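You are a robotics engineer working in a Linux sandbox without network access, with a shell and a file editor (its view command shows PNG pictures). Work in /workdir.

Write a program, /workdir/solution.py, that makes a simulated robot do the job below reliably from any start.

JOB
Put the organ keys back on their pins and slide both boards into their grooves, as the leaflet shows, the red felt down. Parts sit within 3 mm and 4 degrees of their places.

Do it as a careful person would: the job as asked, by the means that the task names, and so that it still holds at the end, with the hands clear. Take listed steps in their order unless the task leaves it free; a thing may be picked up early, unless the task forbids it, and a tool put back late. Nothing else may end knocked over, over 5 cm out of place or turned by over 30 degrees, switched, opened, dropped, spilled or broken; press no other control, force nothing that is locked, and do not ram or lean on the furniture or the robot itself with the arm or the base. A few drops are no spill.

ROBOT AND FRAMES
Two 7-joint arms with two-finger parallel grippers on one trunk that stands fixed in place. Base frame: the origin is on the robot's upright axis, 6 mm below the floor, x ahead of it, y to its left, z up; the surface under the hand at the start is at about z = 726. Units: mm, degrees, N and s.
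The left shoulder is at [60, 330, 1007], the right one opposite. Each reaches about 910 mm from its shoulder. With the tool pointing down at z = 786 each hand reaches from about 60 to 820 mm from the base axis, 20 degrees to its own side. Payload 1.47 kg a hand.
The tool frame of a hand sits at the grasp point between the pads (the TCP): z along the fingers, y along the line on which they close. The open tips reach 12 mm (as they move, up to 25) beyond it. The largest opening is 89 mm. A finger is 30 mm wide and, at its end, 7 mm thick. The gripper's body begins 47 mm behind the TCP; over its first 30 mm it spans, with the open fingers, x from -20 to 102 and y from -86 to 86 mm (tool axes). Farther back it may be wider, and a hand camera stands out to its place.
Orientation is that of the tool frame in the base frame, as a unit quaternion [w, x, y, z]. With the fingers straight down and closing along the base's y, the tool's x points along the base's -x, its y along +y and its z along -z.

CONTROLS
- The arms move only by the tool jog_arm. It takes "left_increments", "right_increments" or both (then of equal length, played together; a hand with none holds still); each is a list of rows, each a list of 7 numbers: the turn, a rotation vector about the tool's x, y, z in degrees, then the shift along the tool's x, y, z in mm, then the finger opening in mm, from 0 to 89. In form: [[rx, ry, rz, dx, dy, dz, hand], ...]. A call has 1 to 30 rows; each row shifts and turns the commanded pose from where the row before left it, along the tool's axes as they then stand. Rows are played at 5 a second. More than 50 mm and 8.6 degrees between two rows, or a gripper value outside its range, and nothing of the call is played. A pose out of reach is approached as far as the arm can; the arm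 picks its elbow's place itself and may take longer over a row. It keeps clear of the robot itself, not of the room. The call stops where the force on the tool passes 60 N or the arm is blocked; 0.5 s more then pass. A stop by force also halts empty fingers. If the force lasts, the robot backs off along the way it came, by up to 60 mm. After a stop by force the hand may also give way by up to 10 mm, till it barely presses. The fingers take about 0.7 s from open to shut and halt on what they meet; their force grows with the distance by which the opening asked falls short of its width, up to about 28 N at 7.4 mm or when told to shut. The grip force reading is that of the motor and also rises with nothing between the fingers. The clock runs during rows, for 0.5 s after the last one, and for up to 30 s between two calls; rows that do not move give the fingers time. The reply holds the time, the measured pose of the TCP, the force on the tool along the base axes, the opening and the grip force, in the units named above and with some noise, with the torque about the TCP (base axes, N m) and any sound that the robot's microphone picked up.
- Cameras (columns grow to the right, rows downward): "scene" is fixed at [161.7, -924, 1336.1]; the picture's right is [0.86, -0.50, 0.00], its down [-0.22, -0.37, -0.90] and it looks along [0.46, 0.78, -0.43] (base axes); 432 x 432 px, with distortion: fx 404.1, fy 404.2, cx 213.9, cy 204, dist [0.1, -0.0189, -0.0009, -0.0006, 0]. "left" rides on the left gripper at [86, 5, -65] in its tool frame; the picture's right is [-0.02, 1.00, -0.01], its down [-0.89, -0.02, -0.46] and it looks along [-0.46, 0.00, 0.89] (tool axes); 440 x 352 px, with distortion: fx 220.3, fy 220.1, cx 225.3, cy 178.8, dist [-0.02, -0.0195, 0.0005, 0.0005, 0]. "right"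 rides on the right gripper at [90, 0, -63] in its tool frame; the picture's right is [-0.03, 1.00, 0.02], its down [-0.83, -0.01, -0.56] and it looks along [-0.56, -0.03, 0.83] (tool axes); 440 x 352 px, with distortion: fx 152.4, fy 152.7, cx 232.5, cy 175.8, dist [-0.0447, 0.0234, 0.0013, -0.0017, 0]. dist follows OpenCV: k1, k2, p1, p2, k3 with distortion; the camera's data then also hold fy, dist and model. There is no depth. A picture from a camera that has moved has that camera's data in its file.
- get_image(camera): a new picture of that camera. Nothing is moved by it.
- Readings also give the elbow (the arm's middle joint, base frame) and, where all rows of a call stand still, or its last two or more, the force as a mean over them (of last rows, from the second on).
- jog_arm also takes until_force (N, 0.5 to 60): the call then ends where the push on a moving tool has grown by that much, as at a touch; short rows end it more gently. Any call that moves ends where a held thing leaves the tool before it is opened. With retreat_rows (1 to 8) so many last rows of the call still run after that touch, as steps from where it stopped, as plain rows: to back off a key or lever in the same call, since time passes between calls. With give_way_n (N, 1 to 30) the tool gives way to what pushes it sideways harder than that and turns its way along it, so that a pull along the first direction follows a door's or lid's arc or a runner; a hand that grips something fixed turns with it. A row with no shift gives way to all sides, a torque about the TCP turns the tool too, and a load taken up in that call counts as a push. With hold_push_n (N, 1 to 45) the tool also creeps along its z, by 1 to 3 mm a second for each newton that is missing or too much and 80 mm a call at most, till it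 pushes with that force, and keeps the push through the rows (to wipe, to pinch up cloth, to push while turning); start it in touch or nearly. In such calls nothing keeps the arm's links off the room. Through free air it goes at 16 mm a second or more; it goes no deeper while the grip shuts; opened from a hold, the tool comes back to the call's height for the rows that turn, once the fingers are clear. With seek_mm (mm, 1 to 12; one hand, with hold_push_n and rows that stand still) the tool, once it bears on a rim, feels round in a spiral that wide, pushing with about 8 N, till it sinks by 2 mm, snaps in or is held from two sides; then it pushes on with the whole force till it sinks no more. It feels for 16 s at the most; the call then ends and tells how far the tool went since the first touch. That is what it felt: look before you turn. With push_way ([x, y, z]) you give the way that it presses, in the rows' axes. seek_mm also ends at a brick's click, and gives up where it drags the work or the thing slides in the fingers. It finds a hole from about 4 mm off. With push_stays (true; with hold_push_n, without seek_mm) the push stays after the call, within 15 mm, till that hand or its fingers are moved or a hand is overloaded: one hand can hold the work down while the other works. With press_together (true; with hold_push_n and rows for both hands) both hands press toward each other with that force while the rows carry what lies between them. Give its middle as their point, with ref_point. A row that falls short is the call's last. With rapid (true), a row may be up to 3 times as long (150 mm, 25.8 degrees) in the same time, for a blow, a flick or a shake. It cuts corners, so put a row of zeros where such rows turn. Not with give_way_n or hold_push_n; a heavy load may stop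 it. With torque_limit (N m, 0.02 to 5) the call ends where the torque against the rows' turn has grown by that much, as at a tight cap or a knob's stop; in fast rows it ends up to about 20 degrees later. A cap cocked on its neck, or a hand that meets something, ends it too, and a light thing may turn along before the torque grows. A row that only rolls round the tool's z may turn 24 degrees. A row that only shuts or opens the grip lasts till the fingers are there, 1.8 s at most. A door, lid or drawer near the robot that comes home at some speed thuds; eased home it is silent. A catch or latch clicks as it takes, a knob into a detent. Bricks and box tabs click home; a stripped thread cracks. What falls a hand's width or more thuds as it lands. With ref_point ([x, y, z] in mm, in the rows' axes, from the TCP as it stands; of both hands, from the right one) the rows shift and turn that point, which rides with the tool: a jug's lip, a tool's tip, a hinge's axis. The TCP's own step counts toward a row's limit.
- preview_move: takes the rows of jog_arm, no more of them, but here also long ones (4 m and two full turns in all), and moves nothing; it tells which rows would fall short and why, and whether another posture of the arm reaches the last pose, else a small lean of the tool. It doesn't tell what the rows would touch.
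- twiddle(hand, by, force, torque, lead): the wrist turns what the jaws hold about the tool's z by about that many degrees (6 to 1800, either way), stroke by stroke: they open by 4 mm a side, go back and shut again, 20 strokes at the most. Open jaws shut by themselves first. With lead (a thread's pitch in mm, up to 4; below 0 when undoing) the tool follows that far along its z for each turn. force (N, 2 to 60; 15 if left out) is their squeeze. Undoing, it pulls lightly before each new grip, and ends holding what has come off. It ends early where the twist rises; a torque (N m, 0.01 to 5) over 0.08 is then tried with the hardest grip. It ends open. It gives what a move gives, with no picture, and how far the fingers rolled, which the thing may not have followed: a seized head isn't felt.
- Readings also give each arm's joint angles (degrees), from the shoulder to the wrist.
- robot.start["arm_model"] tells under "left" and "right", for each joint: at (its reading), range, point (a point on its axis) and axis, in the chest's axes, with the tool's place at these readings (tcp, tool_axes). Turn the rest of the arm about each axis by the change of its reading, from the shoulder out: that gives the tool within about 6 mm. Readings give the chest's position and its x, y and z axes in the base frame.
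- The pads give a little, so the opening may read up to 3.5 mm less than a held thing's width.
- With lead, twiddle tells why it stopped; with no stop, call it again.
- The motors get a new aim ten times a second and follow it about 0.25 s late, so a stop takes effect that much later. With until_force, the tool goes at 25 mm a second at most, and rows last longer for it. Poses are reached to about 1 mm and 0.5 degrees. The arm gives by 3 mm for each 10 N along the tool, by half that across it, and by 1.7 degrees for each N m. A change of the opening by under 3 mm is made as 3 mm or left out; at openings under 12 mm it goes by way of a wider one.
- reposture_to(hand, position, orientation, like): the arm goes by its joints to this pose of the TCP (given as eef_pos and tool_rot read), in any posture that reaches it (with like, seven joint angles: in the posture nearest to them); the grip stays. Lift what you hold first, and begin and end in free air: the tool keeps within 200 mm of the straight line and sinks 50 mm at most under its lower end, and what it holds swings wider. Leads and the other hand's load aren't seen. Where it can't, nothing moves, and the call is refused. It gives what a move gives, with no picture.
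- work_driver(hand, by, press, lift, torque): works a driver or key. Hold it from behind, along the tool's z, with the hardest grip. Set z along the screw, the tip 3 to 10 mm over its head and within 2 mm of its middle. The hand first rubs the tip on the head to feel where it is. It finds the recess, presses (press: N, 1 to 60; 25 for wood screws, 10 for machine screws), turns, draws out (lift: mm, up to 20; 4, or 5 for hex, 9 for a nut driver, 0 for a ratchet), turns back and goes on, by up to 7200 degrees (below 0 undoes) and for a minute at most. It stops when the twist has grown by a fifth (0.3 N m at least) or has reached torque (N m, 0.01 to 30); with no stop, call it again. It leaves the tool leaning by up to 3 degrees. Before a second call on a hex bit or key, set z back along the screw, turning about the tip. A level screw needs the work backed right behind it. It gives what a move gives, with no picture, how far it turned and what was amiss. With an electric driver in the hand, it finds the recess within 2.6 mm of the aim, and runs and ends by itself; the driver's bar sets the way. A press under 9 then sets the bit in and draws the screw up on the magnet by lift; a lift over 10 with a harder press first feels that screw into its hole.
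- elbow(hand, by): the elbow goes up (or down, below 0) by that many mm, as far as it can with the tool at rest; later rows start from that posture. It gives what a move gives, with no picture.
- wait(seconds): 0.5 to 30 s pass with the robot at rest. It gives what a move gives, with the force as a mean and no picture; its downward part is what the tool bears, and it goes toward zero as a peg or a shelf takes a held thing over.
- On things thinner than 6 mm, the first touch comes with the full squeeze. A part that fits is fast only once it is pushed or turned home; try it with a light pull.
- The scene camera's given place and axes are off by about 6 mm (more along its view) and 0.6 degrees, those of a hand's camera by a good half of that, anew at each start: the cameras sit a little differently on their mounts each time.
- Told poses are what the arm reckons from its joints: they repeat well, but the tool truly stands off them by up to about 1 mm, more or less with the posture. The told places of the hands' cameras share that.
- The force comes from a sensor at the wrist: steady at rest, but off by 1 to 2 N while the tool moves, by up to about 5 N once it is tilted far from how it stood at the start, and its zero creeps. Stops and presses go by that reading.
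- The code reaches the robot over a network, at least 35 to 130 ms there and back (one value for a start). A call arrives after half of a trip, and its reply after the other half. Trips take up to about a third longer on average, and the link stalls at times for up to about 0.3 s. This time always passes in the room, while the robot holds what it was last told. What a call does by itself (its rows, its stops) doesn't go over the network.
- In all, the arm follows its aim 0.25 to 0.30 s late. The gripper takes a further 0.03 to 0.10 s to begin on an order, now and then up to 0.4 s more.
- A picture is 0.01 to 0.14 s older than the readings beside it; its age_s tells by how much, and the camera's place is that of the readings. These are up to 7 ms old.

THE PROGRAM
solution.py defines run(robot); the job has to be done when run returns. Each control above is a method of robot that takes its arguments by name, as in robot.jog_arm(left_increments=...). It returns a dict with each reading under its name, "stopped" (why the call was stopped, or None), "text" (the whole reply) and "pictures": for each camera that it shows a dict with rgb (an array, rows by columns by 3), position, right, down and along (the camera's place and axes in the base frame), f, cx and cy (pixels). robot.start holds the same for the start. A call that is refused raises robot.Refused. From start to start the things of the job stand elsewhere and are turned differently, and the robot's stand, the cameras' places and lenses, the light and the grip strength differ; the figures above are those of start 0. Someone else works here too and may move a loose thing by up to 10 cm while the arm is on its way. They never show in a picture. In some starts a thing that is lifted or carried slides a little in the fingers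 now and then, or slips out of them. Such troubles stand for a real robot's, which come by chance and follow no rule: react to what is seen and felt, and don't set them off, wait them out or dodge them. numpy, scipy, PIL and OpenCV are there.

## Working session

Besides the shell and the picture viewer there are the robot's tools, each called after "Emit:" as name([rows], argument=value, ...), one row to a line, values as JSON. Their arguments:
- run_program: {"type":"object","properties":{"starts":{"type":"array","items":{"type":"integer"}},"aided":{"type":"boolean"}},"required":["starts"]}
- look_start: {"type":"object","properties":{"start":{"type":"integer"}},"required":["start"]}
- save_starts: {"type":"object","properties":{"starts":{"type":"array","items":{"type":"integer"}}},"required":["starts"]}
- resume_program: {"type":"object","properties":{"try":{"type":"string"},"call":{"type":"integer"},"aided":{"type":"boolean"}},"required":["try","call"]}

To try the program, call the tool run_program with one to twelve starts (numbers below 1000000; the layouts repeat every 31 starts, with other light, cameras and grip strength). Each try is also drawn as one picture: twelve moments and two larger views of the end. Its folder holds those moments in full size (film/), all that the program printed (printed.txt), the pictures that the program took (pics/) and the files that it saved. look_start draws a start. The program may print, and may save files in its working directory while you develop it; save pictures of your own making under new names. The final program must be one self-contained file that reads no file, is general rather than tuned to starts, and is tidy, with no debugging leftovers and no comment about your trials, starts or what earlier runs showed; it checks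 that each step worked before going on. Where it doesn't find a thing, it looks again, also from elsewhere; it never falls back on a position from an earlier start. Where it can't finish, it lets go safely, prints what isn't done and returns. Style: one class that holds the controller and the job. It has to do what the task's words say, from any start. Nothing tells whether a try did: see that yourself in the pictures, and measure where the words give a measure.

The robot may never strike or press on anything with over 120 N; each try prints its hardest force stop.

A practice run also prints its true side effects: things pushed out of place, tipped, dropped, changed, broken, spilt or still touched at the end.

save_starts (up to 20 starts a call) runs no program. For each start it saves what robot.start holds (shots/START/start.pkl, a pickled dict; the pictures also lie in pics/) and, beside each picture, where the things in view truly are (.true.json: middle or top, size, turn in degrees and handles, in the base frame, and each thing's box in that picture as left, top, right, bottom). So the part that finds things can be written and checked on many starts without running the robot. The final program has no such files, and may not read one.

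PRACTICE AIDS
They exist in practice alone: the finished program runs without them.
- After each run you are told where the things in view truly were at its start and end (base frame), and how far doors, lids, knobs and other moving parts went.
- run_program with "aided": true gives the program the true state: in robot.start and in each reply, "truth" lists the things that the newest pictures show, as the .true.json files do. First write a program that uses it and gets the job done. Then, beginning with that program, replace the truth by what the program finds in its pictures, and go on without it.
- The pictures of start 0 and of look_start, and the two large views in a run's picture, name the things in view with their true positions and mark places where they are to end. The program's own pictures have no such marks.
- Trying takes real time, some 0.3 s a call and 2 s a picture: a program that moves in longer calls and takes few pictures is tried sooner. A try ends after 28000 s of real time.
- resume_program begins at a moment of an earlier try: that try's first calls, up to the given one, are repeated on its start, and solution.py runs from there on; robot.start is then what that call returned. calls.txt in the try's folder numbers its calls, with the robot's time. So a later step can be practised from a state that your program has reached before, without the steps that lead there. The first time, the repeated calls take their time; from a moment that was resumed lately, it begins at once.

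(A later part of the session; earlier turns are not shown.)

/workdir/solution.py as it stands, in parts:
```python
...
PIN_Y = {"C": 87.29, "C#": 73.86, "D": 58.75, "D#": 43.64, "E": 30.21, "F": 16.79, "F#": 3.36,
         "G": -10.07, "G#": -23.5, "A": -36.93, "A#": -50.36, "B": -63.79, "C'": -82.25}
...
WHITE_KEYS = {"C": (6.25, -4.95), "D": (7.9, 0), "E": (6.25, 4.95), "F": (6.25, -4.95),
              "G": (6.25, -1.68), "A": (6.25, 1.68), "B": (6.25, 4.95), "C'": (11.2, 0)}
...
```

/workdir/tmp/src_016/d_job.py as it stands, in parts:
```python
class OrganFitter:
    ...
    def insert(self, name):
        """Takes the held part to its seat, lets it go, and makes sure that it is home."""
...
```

Emit:
run_program(starts=[21,22,23,24,25,26,27,28,29,30])

```text
start 21: the program ran to its end; ended at 1279 s after 619 calls; force stops 0; side effects: none; picture: runs/042_start21/film.png
truly, at the start (base frame, mm): key frame middle [686.0, -147.0, 750.0], turned -101.0 degrees; white organ key middle [722.0, 249.0, 728.0], turned 77.0 degrees; black organ key middle [664.0, -318.0, 733.0], turned -97.0 degrees; white organ key middle [694.0, 153.0, 728.0], turned 74.0 degrees; black organ key middle [659.0, -372.0, 733.0], turned 96.0 degrees; white organ key middle [630.0, -517.0, 728.0], turned 84.0 degrees; white organ key middle [679.0, 56.0, 728.0], turned 74.0 degrees; black organ key middle [685.0, -403.0, 733.0], turned -90.0 degrees; white organ key middle [748.0, 292.0, 728.0], turned 79.0 degrees; black organ key middle [665.0, -441.0, 733.0], turned 83.0 degrees; white organ key middle [700.0, 95.0, 728.0], turned 85.0 degrees; black organ key middle [658.0, -467.0, 733.0], turned -96.0 degrees; white organ key middle [710.0, 194.0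, 728.0], turned 77.0 degrees; white organ key middle [629.0, -584.0, 728.0], turned 88.0 degrees; low front board middle [796.0, -492.0, 730.0], turned 78.0 degrees; felted stop board middle [848.0, 127.0, 737.0], turned 80.0 degrees
truly, at the end (base frame, mm): key frame middle [686.0, -147.0, 750.0], turned -101.0 degrees; white organ key middle [709.0, -67.0, 752.0], turned -101.0 degrees; black organ key middle [734.0, -81.0, 757.0], turned -102.0 degrees; white organ key middle [705.0, -90.0, 752.0], turned -101.0 degrees; black organ key middle [710.0, -202.0, 757.0], turned -102.0 degrees; white organ key middle [700.0, -114.0, 752.0], turned -101.0 degrees; white organ key middle [697.0, -137.0, 752.0], turned -101.0 degrees; black organ key middle [728.0, -111.0, 757.0], turned -101.0 degrees; white organ key middle [692.0, -160.0, 752.0], turned -101.0 degrees; black organ key middle [715.0, -176.0, 757.0], turned -101.0 degrees; white organ key middle [686.0, -183.0, 752.0], turned -101.0 degrees; black organ key middle [720.0, -151.0, 757.0], turned -101.0 degrees; white organ key middle [682.0, -206.0, 752.0], turned -101.0 degrees; white organ key middle [678.0, -230.0, 752.0], turned -101.0 degrees; low front board middle [567.0, -123.0, 744.0], turned 79.0 degrees; felted stop board middle [721.0, -153.0, 780.0], turned 79.0 degrees
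All keys and both boards are in place.

start 22: the program ran to its end; ended at 1333 s after 652 calls; force stops 0; side effects: none; picture: runs/042_start22/film.png
truly, at the start (base frame, mm): key frame middle [578.0, -65.0, 752.0], turned -91.0 degrees; white organ key middle [636.0, 305.0, 730.0], turned 89.0 degrees; black organ key middle [635.0, -245.0, 735.0], turned 93.0 degrees; white organ key middle [615.0, 214.0, 730.0], turned 90.0 degrees; black organ key middle [670.0, -298.0, 735.0], turned 85.0 degrees; white organ key middle [626.0, -457.0, 730.0], turned 102.0 degrees; white organ key middle [628.0, 116.0, 730.0], turned 93.0 degrees; black organ key middle [656.0, -335.0, 735.0], turned 90.0 degrees; white organ key middle [629.0, 356.0, 730.0], turned 91.0 degrees; black organ key middle [646.0, -364.0, 735.0], turned 88.0 degrees; white organ key middle [632.0, 156.0, 730.0], turned 97.0 degrees; black organ key middle [794.0, -403.0, 735.0], turned 6.0 degrees; white organ key middle [612.0, 256.0, 730.0], turned 96.0 degrees; white organ key middle [644.0, -510.0, 730.0], turned 91.0 degrees; low front board middle [669.0, -417.0, 732.0], turned 12.0 degrees; felted stop board middle [780.0, 248.0, 739.0], turned 85.0 degrees
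truly, at the end (base frame, mm): key frame middle [579.0, -65.0, 752.0], turned -91.0 degrees; white organ key middle [587.0, -53.0, 754.0], turned -91.0 degrees; black organ key middle [613.0, -21.0, 759.0], turned -91.0 degrees; white organ key middle [586.0, -5.0, 754.0], turned -91.0 degrees; black organ key middle [612.0, -89.0, 759.0], turned -91.0 degrees; white organ key middle [585.0, -123.0, 754.0], turned -91.0 degrees; white organ key middle [587.0, 18.0, 754.0], turned -91.0 degrees; black organ key middle [612.0, -61.0, 759.0], turned -91.0 degrees; white organ key middle [585.0, -76.0, 754.0], turned -91.0 degrees; black organ key middle [614.0, 9.0, 759.0], turned -91.0 degrees; white organ key middle [585.0, -100.0, 754.0], turned -91.0 degrees; black organ key middle [612.0, -115.0, 759.0], turned -91.0 degrees; white organ key middle [587.0, -30.0, 754.0], turned -91.0 degrees; white organ key middle [585.0, -148.0, 754.0], turned -91.0 degrees; low front board middle [456.0, -62.0, 746.0], turned 89.0 degrees; felted stop board middle [614.0, -66.0, 782.0], turned -91.0 degrees
All keys and both boards are in place.

start 23: the program ran to its end; ended at 1288 s after 631 calls; force stops 0; side effects: none; picture: runs/042_start23/film.png
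truly, at the start (base frame, mm): key frame middle [695.0, 83.0, 756.0], turned -82.0 degrees; white organ key middle [607.0, 447.0, 734.0], turned 100.0 degrees; black organ key middle [696.0, -118.0, 739.0], turned 106.0 degrees; white organ key middle [633.0, 346.0, 734.0], turned -82.0 degrees; black organ key middle [730.0, -139.0, 739.0], turned 106.0 degrees; white organ key middle [748.0, -314.0, 734.0], turned 108.0 degrees; white organ key middle [660.0, 242.0, 734.0], turned 98.0 degrees; black organ key middle [716.0, -175.0, 739.0], turned 101.0 degrees; white organ key middle [610.0, 505.0, 734.0], turned 97.0 degrees; black organ key middle [874.0, -212.0, 739.0], turned 11.0 degrees; white organ key middle [651.0, 296.0, 734.0], turned -78.0 degrees; black organ key middle [766.0, -258.0, 739.0], turned 111.0 degrees; white organ key middle [631.0, 397.0, 734.0], turned 100.0 degrees; white organ key middle [759.0, -351.0, 734.0], turned 104.0 degrees; low front board middle [739.0, -227.0, 736.0], turned -162.0 degrees; felted stop board middle [790.0, 389.0, 743.0], turned 91.0 degrees
truly, at the end (base frame, mm): key frame middle [695.0, 83.0, 756.0], turned -82.0 degrees; white organ key middle [690.0, 165.0, 758.0], turned -82.0 degrees; black organ key middle [718.0, 160.0, 764.0], turned -82.0 degrees; white organ key middle [693.0, 142.0, 758.0], turned -82.0 degrees; black organ key middle [727.0, 91.0, 764.0], turned -82.0 degrees; white organ key middle [711.0, 25.0, 758.0], turned -81.0 degrees; white organ key middle [700.0, 95.0, 758.0], turned -82.0 degrees; black organ key middle [721.0, 130.0, 764.0], turned -82.0 degrees; white organ key middle [703.0, 72.0, 758.0], turned -82.0 degrees; black organ key middle [735.0, 38.0, 764.0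], turned -82.0 degrees; white organ key middle [706.0, 48.0, 758.0], turned -82.0 degrees; black organ key middle [732.0, 64.0, 764.0], turned -82.0 degrees; white organ key middle [696.0, 118.0, 758.0], turned -82.0 degrees; white organ key middle [714.0, 2.0, 758.0], turned -82.0 degrees; low front board middle [574.0, 66.0, 750.0], turned -82.0 degrees; felted stop board middle [729.0, 87.0, 786.0], turned -82.0 degrees
All keys and both boards are in place.

start 24: the program ran to its end; ended at 1687 s after 763 calls; force stops 0; side effects: none; picture: runs/042_start24/film.png
truly, at the start (base frame, mm): key frame middle [673.0, 96.0, 760.0], turned -90.0 degrees; white organ key middle [637.0, 472.0, 737.0], turned 84.0 degrees; black organ key middle [859.0, -207.0, 742.0], turned -173.0 degrees; white organ key middle [618.0, 382.0, 737.0], turned 88.0 degrees; black organ key middle [788.0, 381.0, 742.0], turned 173.0 degrees; white organ key middle [715.0, -319.0, 737.0], turned 103.0 degrees; white organ key middle [625.0, 292.0, 737.0], turned 89.0 degrees; black organ key middle [695.0, -143.0, 742.0], turned -80.0 degrees; white organ key middle [631.0, 515.0, 737.0], turned 87.0 degrees; black organ key middle [720.0, -243.0, 742.0], turned 99.0 degrees; white organ key middle [625.0, 335.0, 737.0], turned 93.0 degrees; black organ key middle [728.0, -267.0, 742.0], turned 99.0 degrees; white organ key middle [629.0, 421.0, 737.0], turned -93.0 degrees; white organ key middle [728.0, -364.0, 737.0], turned 103.0 degrees; low front board middle [715.0, -176.0, 739.0], turned 14.0 degrees; felted stop board middle [703.0, -109.0, 746.0], turned -171.0 degrees
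truly, at the end (base frame, mm): key frame middle [673.0, 96.0, 760.0], turned -90.0 degrees; white organ key middle [681.0, 181.0, 762.0], turned -90.0 degrees; black organ key middle [707.0, 44.0, 767.0], turned -90.0 degrees; white organ key middle [680.0, 156.0, 762.0], turned -90.0 degrees; black organ key middle [708.0, 141.0, 767.0], turned -90.0 degrees; white organ key middle [681.0, 36.0, 762.0], turned -91.0 degrees; white organ key middle [680.0, 108.0, 762.0], turned -90.0 degrees; black organ key middle [708.0, 172.0, 767.0], turned -90.0 degrees; white organ key middle [680.0, 84.0, 762.0], turned -90.0 degrees; black organ key middle [708.0, 99.0, 767.0], turned -90.0 degrees; white organ key middle [680.0, 60.0, 762.0], turned -90.0 degrees; black organ key middle [707.0, 72.0, 767.0], turned -90.0 degrees; white organ key middle [681.0, 133.0, 762.0], turned -90.0 degrees; white organ key middle [681.0, 11.0, 762.0], turned -90.0 degrees; low front board middle [547.0, 97.0, 754.0], turned 90.0 degrees; felted stop board middle [710.0, 95.0, 791.0], turned 90.0 degrees
Setback with C: the part slipped out of the fingers.
Setback with A: the part slipped out of the fingers.
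All keys and both boards are in place.

start 25: the program ran to its end; ended at 1521 s after 732 calls; force stops 0; side effects: none; picture: runs/042_start25/film.png
truly, at the start (base frame, mm): key frame middle [618.0, 45.0, 764.0], turned -100.0 degrees; white organ key middle [646.0, 438.0, 744.0], turned 81.0 degrees; black organ key middle [636.0, -149.0, 749.0], turned 103.0 degrees; white organ key middle [651.0, 338.0, 744.0], turned 77.0 degrees; black organ key middle [649.0, -178.0, 749.0], turned 108.0 degrees; white organ key middle [649.0, -365.0, 744.0], turned 102.0 degrees; white organ key middle [640.0, 250.0, 744.0], turned -111.0 degrees; black organ key middle [763.0, -262.0, 749.0], turned 11.0 degrees; white organ key middle [664.0, 492.0, 744.0], turned -88.0 degrees; black organ key middle [650.0, -274.0, 749.0], turned 100.0 degrees; white organ key middle [648.0, 290.0, 744.0], turned -107.0 degrees; black organ key middle [661.0, -306.0, 749.0], turned 102.0 degrees; white organ key middle [671.0, 384.0, 744.0], turned -104.0 degrees; white organ key middle [659.0, -412.0, 744.0], turned 91.0 degrees; low front board middle [804.0, 366.0, 746.0], turned 91.0 degrees; felted stop board middle [629.0, -232.0, 753.0], turned 177.0 degrees
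truly, at the end (base frame, mm): key frame middle [618.0, 45.0, 764.0], turned -100.0 degrees; white organ key middle [626.0, 54.0, 766.0], turned -100.0 degrees; black organ key middle [662.0, 107.0, 771.0], turned -100.0 degrees; white organ key middle [634.0, 97.0, 766.0], turned -101.0 degrees; black organ key middle [649.0, 42.0, 771.0], turned -100.0 degrees; white organ key middle [615.0, -10.0, 766.0], turned -101.0 degrees; white organ key middle [639.0, 119.0, 766.0], turned -100.0 degrees; black organ key middle [657.0, 79.0, 771.0], turned -100.0 degrees; white organ key middle [623.0, 33.0, 766.0], turned -100.0 degrees; black organ key middle [645.0, 18.0, 771.0], turned -101.0 degrees; white organ key middle [618.0, 11.0, 766.0], turned -101.0 degrees; black organ key middle [641.0, -7.0, 771.0], turned -101.0 degrees; white organ key middle [631.0, 76.0, 766.0], turned -101.0 degrees; white organ key middle [611.0, -32.0, 766.0], turned -100.0 degrees; low front board middle [506.0, 65.0, 759.0], turned -100.0 degrees; felted stop board middle [650.0, 39.0, 792.0], turned -100.0 degrees
Setback with A#: the part slipped out of the fingers.
Setback with A#: the part slipped out of the fingers.
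All keys and both boards are in place.

start 26: the program ran to its end; ended at 1358 s after 649 calls; force stops 0; side effects: none; picture: runs/042_start26/film.png
truly, at the start (base frame, mm): key frame middle [702.0, -36.0, 760.0], turned -70.0 degrees; white organ key middle [694.0, 354.0, 739.0], turned 92.0 degrees; black organ key middle [682.0, -214.0, 744.0], turned 107.0 degrees; white organ key middle [684.0, 257.0, 739.0], turned 91.0 degrees; black organ key middle [714.0, -241.0, 744.0], turned 101.0 degrees; white organ key middle [720.0, -404.0, 739.0], turned 101.0 degrees; white organ key middle [686.0, 167.0, 739.0], turned 91.0 degrees; black organ key middle [840.0, 274.0, 744.0], turned 9.0 degrees; white organ key middle [688.0, 397.0, 739.0], turned 96.0 degrees; black organ key middle [709.0, -317.0, 744.0], turned 102.0 degrees; white organ key middle [685.0, 207.0, 739.0], turned 91.0 degrees; black organ key middle [861.0, -314.0, 744.0], turned 18.0 degrees; white organ key middle [683.0, 300.0, 739.0], turned 91.0 degrees; white organ key middle [729.0, -447.0, 739.0], turned 101.0 degrees; low front board middle [721.0, -353.0, 741.0], turned 12.0 degrees; felted stop board middle [699.0, -273.0, 748.0], turned -171.0 degrees
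truly, at the end (base frame, mm): key frame middle [702.0, -36.0, 760.0], turned -70.0 degrees; white organ key middle [705.0, -24.0, 762.0], turned -69.0 degrees; black organ key middle [717.0, 12.0, 767.0], turned -69.0 degrees; white organ key middle [689.0, 16.0, 762.0], turned -69.0 degrees; black organ key middle [730.0, -23.0, 767.0], turned -69.0 degrees; white organ key middle [727.0, -85.0, 762.0], turned -70.0 degrees; white organ key middle [681.0, 37.0, 762.0], turned -70.0 degrees; black organ key middle [747.0, -69.0, 767.0], turned -70.0 degrees; white organ key middle [713.0, -44.0, 762.0], turned -69.0 degrees; black organ key middle [707.0, 39.0, 767.0], turned -70.0 degrees; white organ key middle [719.0, -65.0, 762.0], turned -70.0 degrees; black organ key middle [738.0, -46.0, 767.0], turned -70.0 degrees; white organ key middle [697.0, -4.0, 762.0], turned -69.0 degrees; white organ key middle [735.0, -106.0, 762.0], turned -70.0 degrees; low front board middle [596.0, -76.0, 754.0], turned 110.0 degrees; felted stop board middle [732.0, -26.0, 787.0], turned -70.0 degrees
All keys and both boards are in place.

start 27: the program ran to its end; ended at 1160 s after 586 calls; force stops 0; side effects: none; picture: runs/042_start27/film.png
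truly, at the start (base frame, mm): key frame middle [618.0, -90.0, 764.0], turned -92.0 degrees; white organ key middle [604.0, 295.0, 742.0], turned 104.0 degrees; black organ key middle [790.0, -393.0, 748.0], turned 167.0 degrees; white organ key middle [616.0, 204.0, 742.0], turned 88.0 degrees; black organ key middle [766.0, 218.0, 748.0], turned 9.0 degrees; white organ key middle [618.0, -480.0, 742.0], turned 82.0 degrees; white organ key middle [597.0, 85.0, 742.0], turned -92.0 degrees; black organ key middle [659.0, -326.0, 748.0], turned 90.0 degrees; white organ key middle [613.0, 370.0, 742.0], turned -87.0 degrees; black organ key middle [649.0, -232.0, 748.0], turned 91.0 degrees; white organ key middle [607.0, 139.0, 742.0], turned 87.0 degrees; black organ key middle [631.0, -411.0, 748.0], turned 88.0 degrees; white organ key middle [622.0, 245.0, 742.0], turned 95.0 degrees; white organ key middle [617.0, -517.0, 742.0], turned -97.0 degrees; low front board middle [632.0, -369.0, 744.0], turned -4.0 degrees; felted stop board middle [644.0, -296.0, 751.0], turned 2.0 degrees
truly, at the end (base frame, mm): key frame middle [617.0, -90.0, 764.0], turned -91.0 degrees; white organ key middle [623.0, -79.0, 766.0], turned -92.0 degrees; black organ key middle [648.0, -114.0, 771.0], turned -91.0 degrees; white organ key middle [625.0, -34.0, 766.0], turned -91.0 degrees; black organ key middle [649.0, -140.0, 771.0], turned -91.0 degrees; white organ key middle [622.0, -147.0, 766.0], turned -91.0 degrees; white organ key middle [625.0, -10.0, 766.0], turned -92.0 degrees; black organ key middle [649.0, -88.0, 771.0], turned -92.0 degrees; white organ key middle [624.0, -102.0, 766.0], turned -91.0 degrees; black organ key middle [652.0, -19.0, 771.0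], turned -92.0 degrees; white organ key middle [622.0, -125.0, 766.0], turned -91.0 degrees; black organ key middle [651.0, -49.0, 771.0], turned -91.0 degrees; white organ key middle [625.0, -57.0, 766.0], turned -91.0 degrees; white organ key middle [622.0, -170.0, 766.0], turned -91.0 degrees; low front board middle [498.0, -88.0, 758.0], turned 89.0 degrees; felted stop board middle [651.0, -91.0, 793.0], turned 89.0 degrees
All keys and both boards are in place.

start 28: the program ran to its end; ended at 2089 s after 959 calls; force stops 0; side effects: none; picture: runs/042_start28/film.png
truly, at the start (base frame, mm): key frame middle [694.0, 30.0, 761.0], turned -87.0 degrees; white organ key middle [652.0, 425.0, 737.0], turned 84.0 degrees; black organ key middle [824.0, 326.0, 743.0], turned 178.0 degrees; white organ key middle [650.0, 315.0, 737.0], turned 91.0 degrees; black organ key middle [855.0, -283.0, 743.0], turned -175.0 degrees; white organ key middle [707.0, -328.0, 737.0], turned 93.0 degrees; white organ key middle [668.0, 204.0, 737.0], turned 90.0 degrees; black organ key middle [718.0, -170.0, 743.0], turned 92.0 degrees; white organ key middle [668.0, 459.0, 737.0], turned 89.0 degrees; black organ key middle [728.0, -256.0, 743.0], turned 94.0 degrees; white organ key middle [659.0, 260.0, 737.0], turned 94.0 degrees; black organ key middle [724.0, -292.0, 743.0], turned 94.0 degrees; white organ key middle [657.0, 360.0, 737.0], turned 90.0 degrees; white organ key middle [696.0, -406.0, 737.0], turned 93.0 degrees; low front board middle [688.0, -233.0, 739.0], turned 4.0 degrees; felted stop board middle [691.0, -138.0, 746.0], turned 7.0 degrees
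truly, at the end (base frame, mm): key frame middle [694.0, 30.0, 761.0], turned -87.0 degrees; white organ key middle [697.0, 119.0, 763.0], turned -87.0 degrees; black organ key middle [732.0, 7.0, 769.0], turned -87.0 degrees; white organ key middle [698.0, 94.0, 763.0], turned -87.0 degrees; black organ key middle [733.0, -21.0, 769.0], turned -87.0 degrees; white organ key middle [705.0, -33.0, 763.0], turned -87.0 degrees; white organ key middle [702.0, 43.0, 763.0], turned -86.0 degrees; black organ key middle [726.0, 112.0, 769.0], turned -87.0 degrees; white organ key middle [702.0, 17.0, 763.0], turned -87.0 degrees; black organ key middle [731.0, 35.0, 769.0], turned -87.0 degrees; white organ key middle [704.0, -8.0, 763.0], turned -87.0 degrees; black organ key middle [728.0, 79.0, 769.0], turned -87.0 degrees; white organ key middle [700.0, 68.0, 763.0], turned -87.0 degrees; white organ key middle [708.0, -58.0, 763.0], turned -87.0 degrees; low front board middle [564.0, 22.0, 755.0], turned 93.0 degrees; felted stop board middle [732.0, 32.0, 793.0], turned -87.0 degrees
Setback with C#: the part slipped out of the fingers.
Setback with G: the fingers did not close on the part.
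Setback with B: the part slipped out of the fingers.
Setback with front board: the part slipped out of the fingers.
Setback with front board: the part slipped out of the fingers.
All keys and both boards are in place.

start 29: the program ran to its end; ended at 1493 s after 714 calls; force stops 0; side effects: none; picture: runs/042_start29/film.png
truly, at the start (base frame, mm): key frame middle [632.0, 14.0, 755.0], turned -84.0 degrees; white organ key middle [643.0, 396.0, 732.0], turned 94.0 degrees; black organ key middle [705.0, -173.0, 738.0], turned 99.0 degrees; white organ key middle [652.0, 286.0, 732.0], turned 95.0 degrees; black organ key middle [861.0, -274.0, 738.0], turned -174.0 degrees; white organ key middle [714.0, -381.0, 732.0], turned 99.0 degrees; white organ key middle [661.0, 188.0, 732.0], turned 95.0 degrees; black organ key middle [813.0, 313.0, 738.0], turned 2.0 degrees; white organ key middle [650.0, 430.0, 732.0], turned 96.0 degrees; black organ key middle [700.0, -298.0, 738.0], turned 94.0 degrees; white organ key middle [656.0, 237.0, 732.0], turned 95.0 degrees; black organ key middle [720.0, -345.0, 738.0], turned -80.0 degrees; white organ key middle [647.0, 335.0, 732.0], turned 95.0 degrees; white organ key middle [731.0, -421.0, 732.0], turned 100.0 degrees; low front board middle [712.0, -203.0, 734.0], turned -168.0 degrees; felted stop board middle [727.0, -250.0, 741.0], turned -168.0 degrees
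truly, at the end (base frame, mm): key frame middle [632.0, 14.0, 755.0], turned -84.0 degrees; white organ key middle [631.0, 101.0, 757.0], turned -85.0 degrees; black organ key middle [666.0, 21.0, 763.0], turned -84.0 degrees; white organ key middle [633.0, 76.0, 757.0], turned -84.0 degrees; black organ key middle [673.0, -35.0, 763.0], turned -84.0 degrees; white organ key middle [646.0, -47.0, 757.0], turned -84.0 degrees; white organ key middle [638.0, 27.0, 757.0], turned -84.0 degrees; black organ key middle [670.0, -7.0, 763.0], turned -84.0 degrees; white organ key middle [640.0, 2.0, 757.0], turned -84.0 degrees; black organ key middle [663.0, 63.0, 763.0], turned -84.0 degrees; white organ key middle [643.0, -22.0, 757.0], turned -85.0 degrees; black organ key middle [660.0, 95.0, 763.0], turned -84.0 degrees; white organ key middle [635.0, 51.0, 757.0], turned -84.0 degrees; white organ key middle [648.0, -72.0, 757.0], turned -84.0 degrees; low front board middle [504.0, 1.0, 749.0], turned -84.0 degrees; felted stop board middle [669.0, 18.0, 787.0], turned -84.0 degrees
Setback with D: the part would not go in.
All keys and both boards are in place.

start 30: the program ran to its end; ended at 1527 s after 684 calls; force stops 0; side effects: none; picture: runs/042_start30/film.png
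truly, at the start (base frame, mm): key frame middle [701.0, -185.0, 768.0], turned -93.0 degrees; white organ key middle [699.0, 200.0, 744.0], turned 87.0 degrees; black organ key middle [697.0, -333.0, 750.0], turned 87.0 degrees; white organ key middle [703.0, 97.0, 744.0], turned 83.0 degrees; black organ key middle [688.0, -534.0, 750.0], turned 79.0 degrees; white organ key middle [669.0, -568.0, 744.0], turned 78.0 degrees; white organ key middle [691.0, 10.0, 744.0], turned 75.0 degrees; black organ key middle [832.0, -481.0, 750.0], turned -173.0 degrees; white organ key middle [715.0, 252.0, 744.0], turned 93.0 degrees; black organ key middle [671.0, -473.0, 750.0], turned 77.0 degrees; white organ key middle [700.0, 52.0, 744.0], turned 80.0 degrees; black organ key middle [854.0, 106.0, 750.0], turned -178.0 degrees; white organ key middle [698.0, 154.0, 744.0], turned 84.0 degrees; white organ key middle [648.0, -624.0, 744.0], turned 87.0 degrees; low front board middle [674.0, -438.0, 746.0], turned -17.0 degrees; felted stop board middle [689.0, -389.0, 754.0], turned -3.0 degrees
truly, at the end (base frame, mm): key frame middle [701.0, -185.0, 768.0], turned -93.0 degrees; white organ key middle [711.0, -173.0, 771.0], turned -93.0 degrees; black organ key middle [738.0, -183.0, 777.0], turned -94.0 degrees; white organ key middle [713.0, -122.0, 771.0], turned -93.0 degrees; black organ key middle [742.0, -108.0, 777.0], turned -93.0 degrees; white organ key middle [711.0, -148.0, 771.0], turned -93.0 degrees; white organ key middle [715.0, -97.0, 771.0], turned -93.0 degrees; black organ key middle [736.0, -212.0, 777.0], turned -93.0 degrees; white organ key middle [709.0, -198.0, 771.0], turned -94.0 degrees; black organ key middle [740.0, -140.0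, 777.0], turned -94.0 degrees; white organ key middle [707.0, -223.0, 771.0], turned -94.0 degrees; black organ key middle [734.0, -241.0, 777.0], turned -94.0 degrees; white organ key middle [706.0, -248.0, 771.0], turned -94.0 degrees; white organ key middle [703.0, -275.0, 771.0], turned -93.0 degrees; low front board middle [569.0, -177.0, 762.0], turned 87.0 degrees; felted stop board middle [739.0, -187.0, 801.0], turned 87.0 degrees
Setback with D: the part slipped out of the fingers.
All keys and both boards are in place.
```

```bash
cd /workdir; cat > tmp/chk.py <<'EOF'
import numpy as np,glob,cv2,sys
sys.path.insert(0,'/workdir')
from solution import PIN_Y,WHITE_KEYS
from scipy.optimize import least_squares,linear_sum_assignment as lsa
D={21:("686 -147 -101","709 -67 705 -90 700 -114 697 -137 692 -160 686 -183 682 -206 678 -230 734 -81 710 -202 728 -111 715 -176 720 -151 567 -123 721 -153"),
22:("579 -65 -91","587 -53 586 -5 585 -123 587 18 585 -76 585 -100 587 -30 585 -148 613 -21 612 -89 612 -61 614 9 612 -115 456 -62 614 -66"),
23:("695 83 -82","690 165 693 142 711 25 700 95 703 72 706 48 696 118 714 2 718 160 727 91 721 130 735 38 732 64 574 66 729 87"),
24:("673 96 -90","681 181 680 156 681 36 680 108 680 84 680 60 681 133 681 11 707 44 708 141 708 172 708 99 707 72 547 97 710 95"),
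25:("618 45 -100","626 54 634 97 615 -10 639 119 623 33 618 11 631 76 611 -32 662 107 649 42 657 79 645 18 641 -7 506 65 650 39"),
26:("702 -36 -70","705 -24 689 16 727 -85 681 37 713 -44 719 -65 697 -4 735 -106 717 12 730 -23 747 -69 707 39 738 -46 596 -76 732 -26"),
27:("617 -90 -91","623 -79 625 -34 622 -147 625 -10 624 -102 622 -125 625 -57 622 -170 648 -114 649 -140 649 -88 652 -19 651 -49 498 -88 651 -91"),
28:("694 30 -87","697 119 698 94 705 -33 702 43 702 17 704 -8 700 68 708 -58 732 7 733 -21 726 112 731 35 728 79 564 22 732 32"),
29:("632 14 -84","631 101 633 76 646 -47 638 27 640 2 643 -22 635 51 648 -72 666 21 673 -35 670 -7 663 63 660 95 504 1 669 18"),
30:("701 -185 -93","711 -173 713 -122 711 -148 715 -97 709 -198 707 -223 706 -248 703 -275 738 -183 742 -108 736 -212 740 -140 734 -241 569 -177 739 -187")}
N=np.array([6.9+1j*(y+WHITE_KEYS[n][1]) if n in WHITE_KEYS else 32.75+1j*y for n,y in PIN_Y.items()]+[-122.5,35.2]);ims=[]
for s,(f,p) in D.items():
    x,y,a=map(float,f.split());P=np.array(p.split(),float).reshape(-1,2)@(1,1j)-x-1j*y
    def e(v):
        d=abs(P[:,None]-N*v[0]*np.exp(1j*np.radians(a+90+v[1])));return d[lsa(d)]
    r=least_squares(e,[1,0],bounds=([.85,-.5],[1.15,.5]));print(s,'scale %.2f worst %.1f mm'%(r.x[0],r.fun.max()))
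    im=cv2.imread(sorted(glob.glob(f'runs/042_start{s}/pics/*.png'),key=lambda n:int(n.split('/')[-1].split('_')[0]))[-1])[10:310,85:350].copy();cv2.putText(im,str(s),(4,20),0,.7,(0,255,255),2);ims.append(im)
cv2.imwrite('tmp/b.png',np.vstack([np.hstack(ims[:5]),np.hstack(ims[5:])]))
EOF
python3 tmp/chk.py; cmp solution.py runs/042_start21/solution.py && echo same file as tested; grep -n '^ *#' solution.py | grep -v -- '-----' | cut -c1-140; grep -n 'print(' solution.py
```

```text
21 scale 1.00 worst 1.9 mm
22 scale 1.01 worst 1.4 mm
23 scale 1.00 worst 1.4 mm
24 scale 1.03 worst 1.4 mm
25 scale 0.93 worst 1.6 mm
26 scale 0.93 worst 1.4 mm
27 scale 0.97 worst 1.4 mm
28 scale 1.08 worst 2.0 mm
29 scale 1.06 worst 1.4 mm
30 scale 1.08 worst 1.8 mm
same file as tested
56:# Nominal sizes; the true ones differ by a common scale. The frame's axes: x to the rear,
57:# y to the left, z up from the table. A key has the x of its place and its holes on y = 0.
64:# White keys: half the tail's width, and how far the head is set off to the left.
67:# Boards: x of the groove, z of its floor and of its mouth, and the board's height.
186:# Spread and reaches for fitting a part that may have slid a little where it lies.
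730:        # The commanded pose can't be read; it is taken to lie between the reckoned and the measured one.
1040:                # The leaflet stands upright behind the frame.
1083:        # The pads centre the part and turn it parallel to themselves.
1172:        # The play of the holes is used to keep the white keys' heads clear of the black keys.
1260:                # The end keys are tight and may sink tail first, so their middle is pushed too, down to the cheek.
1320:                print(f"Setback with {name}: {error}.")
1353:            print("All keys and both boards are in place.")
1355:            print(f"Not done: {', '.join(self.missing())} ({error}).")
```

View /workdir/tmp/b.png

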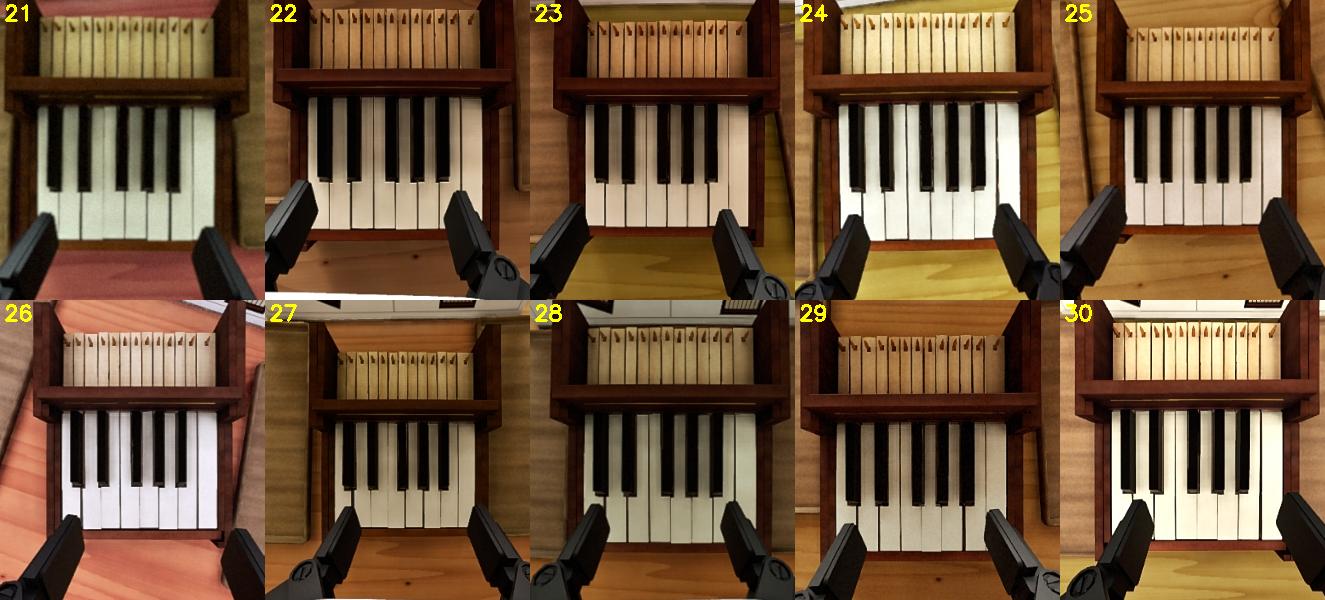

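```bash
cd /workdir && cmp solution.py tmp/final_042.py && echo "identical to tested build" && python3 -m py_compile solution.py && echo compiles && wc -l solution.py && grep -nE "^(class|def|import|from) " solution.py; echo "--- file access / aids:"; grep -nE "open\(|truth|imwrite|\.save\(|pickle|json" solution.py | head
```

```text
identical to tested build
compiles
1360 solution.py
8:from contextlib import suppress
9:from itertools import product
10:from types import SimpleNamespace
12:import cv2
13:import numpy as np
14:from numpy.linalg import inv, norm
15:from scipy.optimize import linear_sum_assignment
16:from scipy.spatial.transform import Rotation
23:def shift(x=0.0, y=0.0, z=0.0):
29:def turn(heading=0.0, roll=0.0, pitch=0.0):
36:def angles(pose):
41:def step_of(six):
45:def apply(pose, points):
49:def best_of(entries):
72:def blocks_of(name):
99:def seat_of(name, scale):
106:def make_body(name, scale, pose, tipped=0):
127:def middle_of(body):
131:def place_of(body):
136:def tips_of(name):
141:def moved_boxes(pose, boxes):
146:def join(frame, part, seat):
155:def first_hit(eye, targets, bodies):
179:def tip_length(opening):
190:def camera_of(view):
194:def project(view, points):
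205:def sample(image, pixels, how=cv2.INTER_LINEAR):
212:def told_camera(picture):
218:def make_view(picture, trim, tool, opening):
237:def match_edges(view, body, others, reach):
270:def fit(body, views, others, adjust, spread, reaches):
298:def fit_pose(body, views, others, spread, reaches=(4, 3, 2)):
309:def fit_best(body, starts, *how):
315:def lookalikes(pose):
320:def support_in(view, body, others):
325:def plan_view(view, middle, height, size, grain):
333:def turned(image, heading):
339:def spot_frame(view, frame, table, scales, middle, size, headings):
364:def spot_holes(view, height, scale):
387:def spot_bars(views, height, length, known):
422:def best_views(views, body, count):
429:def edge_field(view):
437:def best_three(scores):
442:def edge_score(views, fields, points, directions):
452:def likeness(colours, expected):
458:def colour_score(views, points, colours):
464:def top_of(body):
473:def felt_up(board, views):
480:def spot_lines(views, fields, palette, table, known):
514:def spot_part(name, scale, views, table, known):
538:def verify(guesses, views, table, known, last):
552:def room_for(body, table, known, slack=3.5):
564:def six_of(tool):
569:def tool_of(six):
573:def between(start, goal, steps):
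577:def from_shoulder(hand, point):
581:def spare_reach(hand, tool):
587:def within_reach(hand, tool):
597:def arc(hand, start, goal):
602:def strain(hand, tool):
611:def finger_points(opening):
621:def clearance(points, bodies):
632:def shape_of(name):
637:def far_places(name):
642:def grasp(part, x, depth, way=0, pitch=0, roll=0):
663:def manners(part):
682:class OrganFitter:
1359:def run(robot):
--- file access / aids:
```

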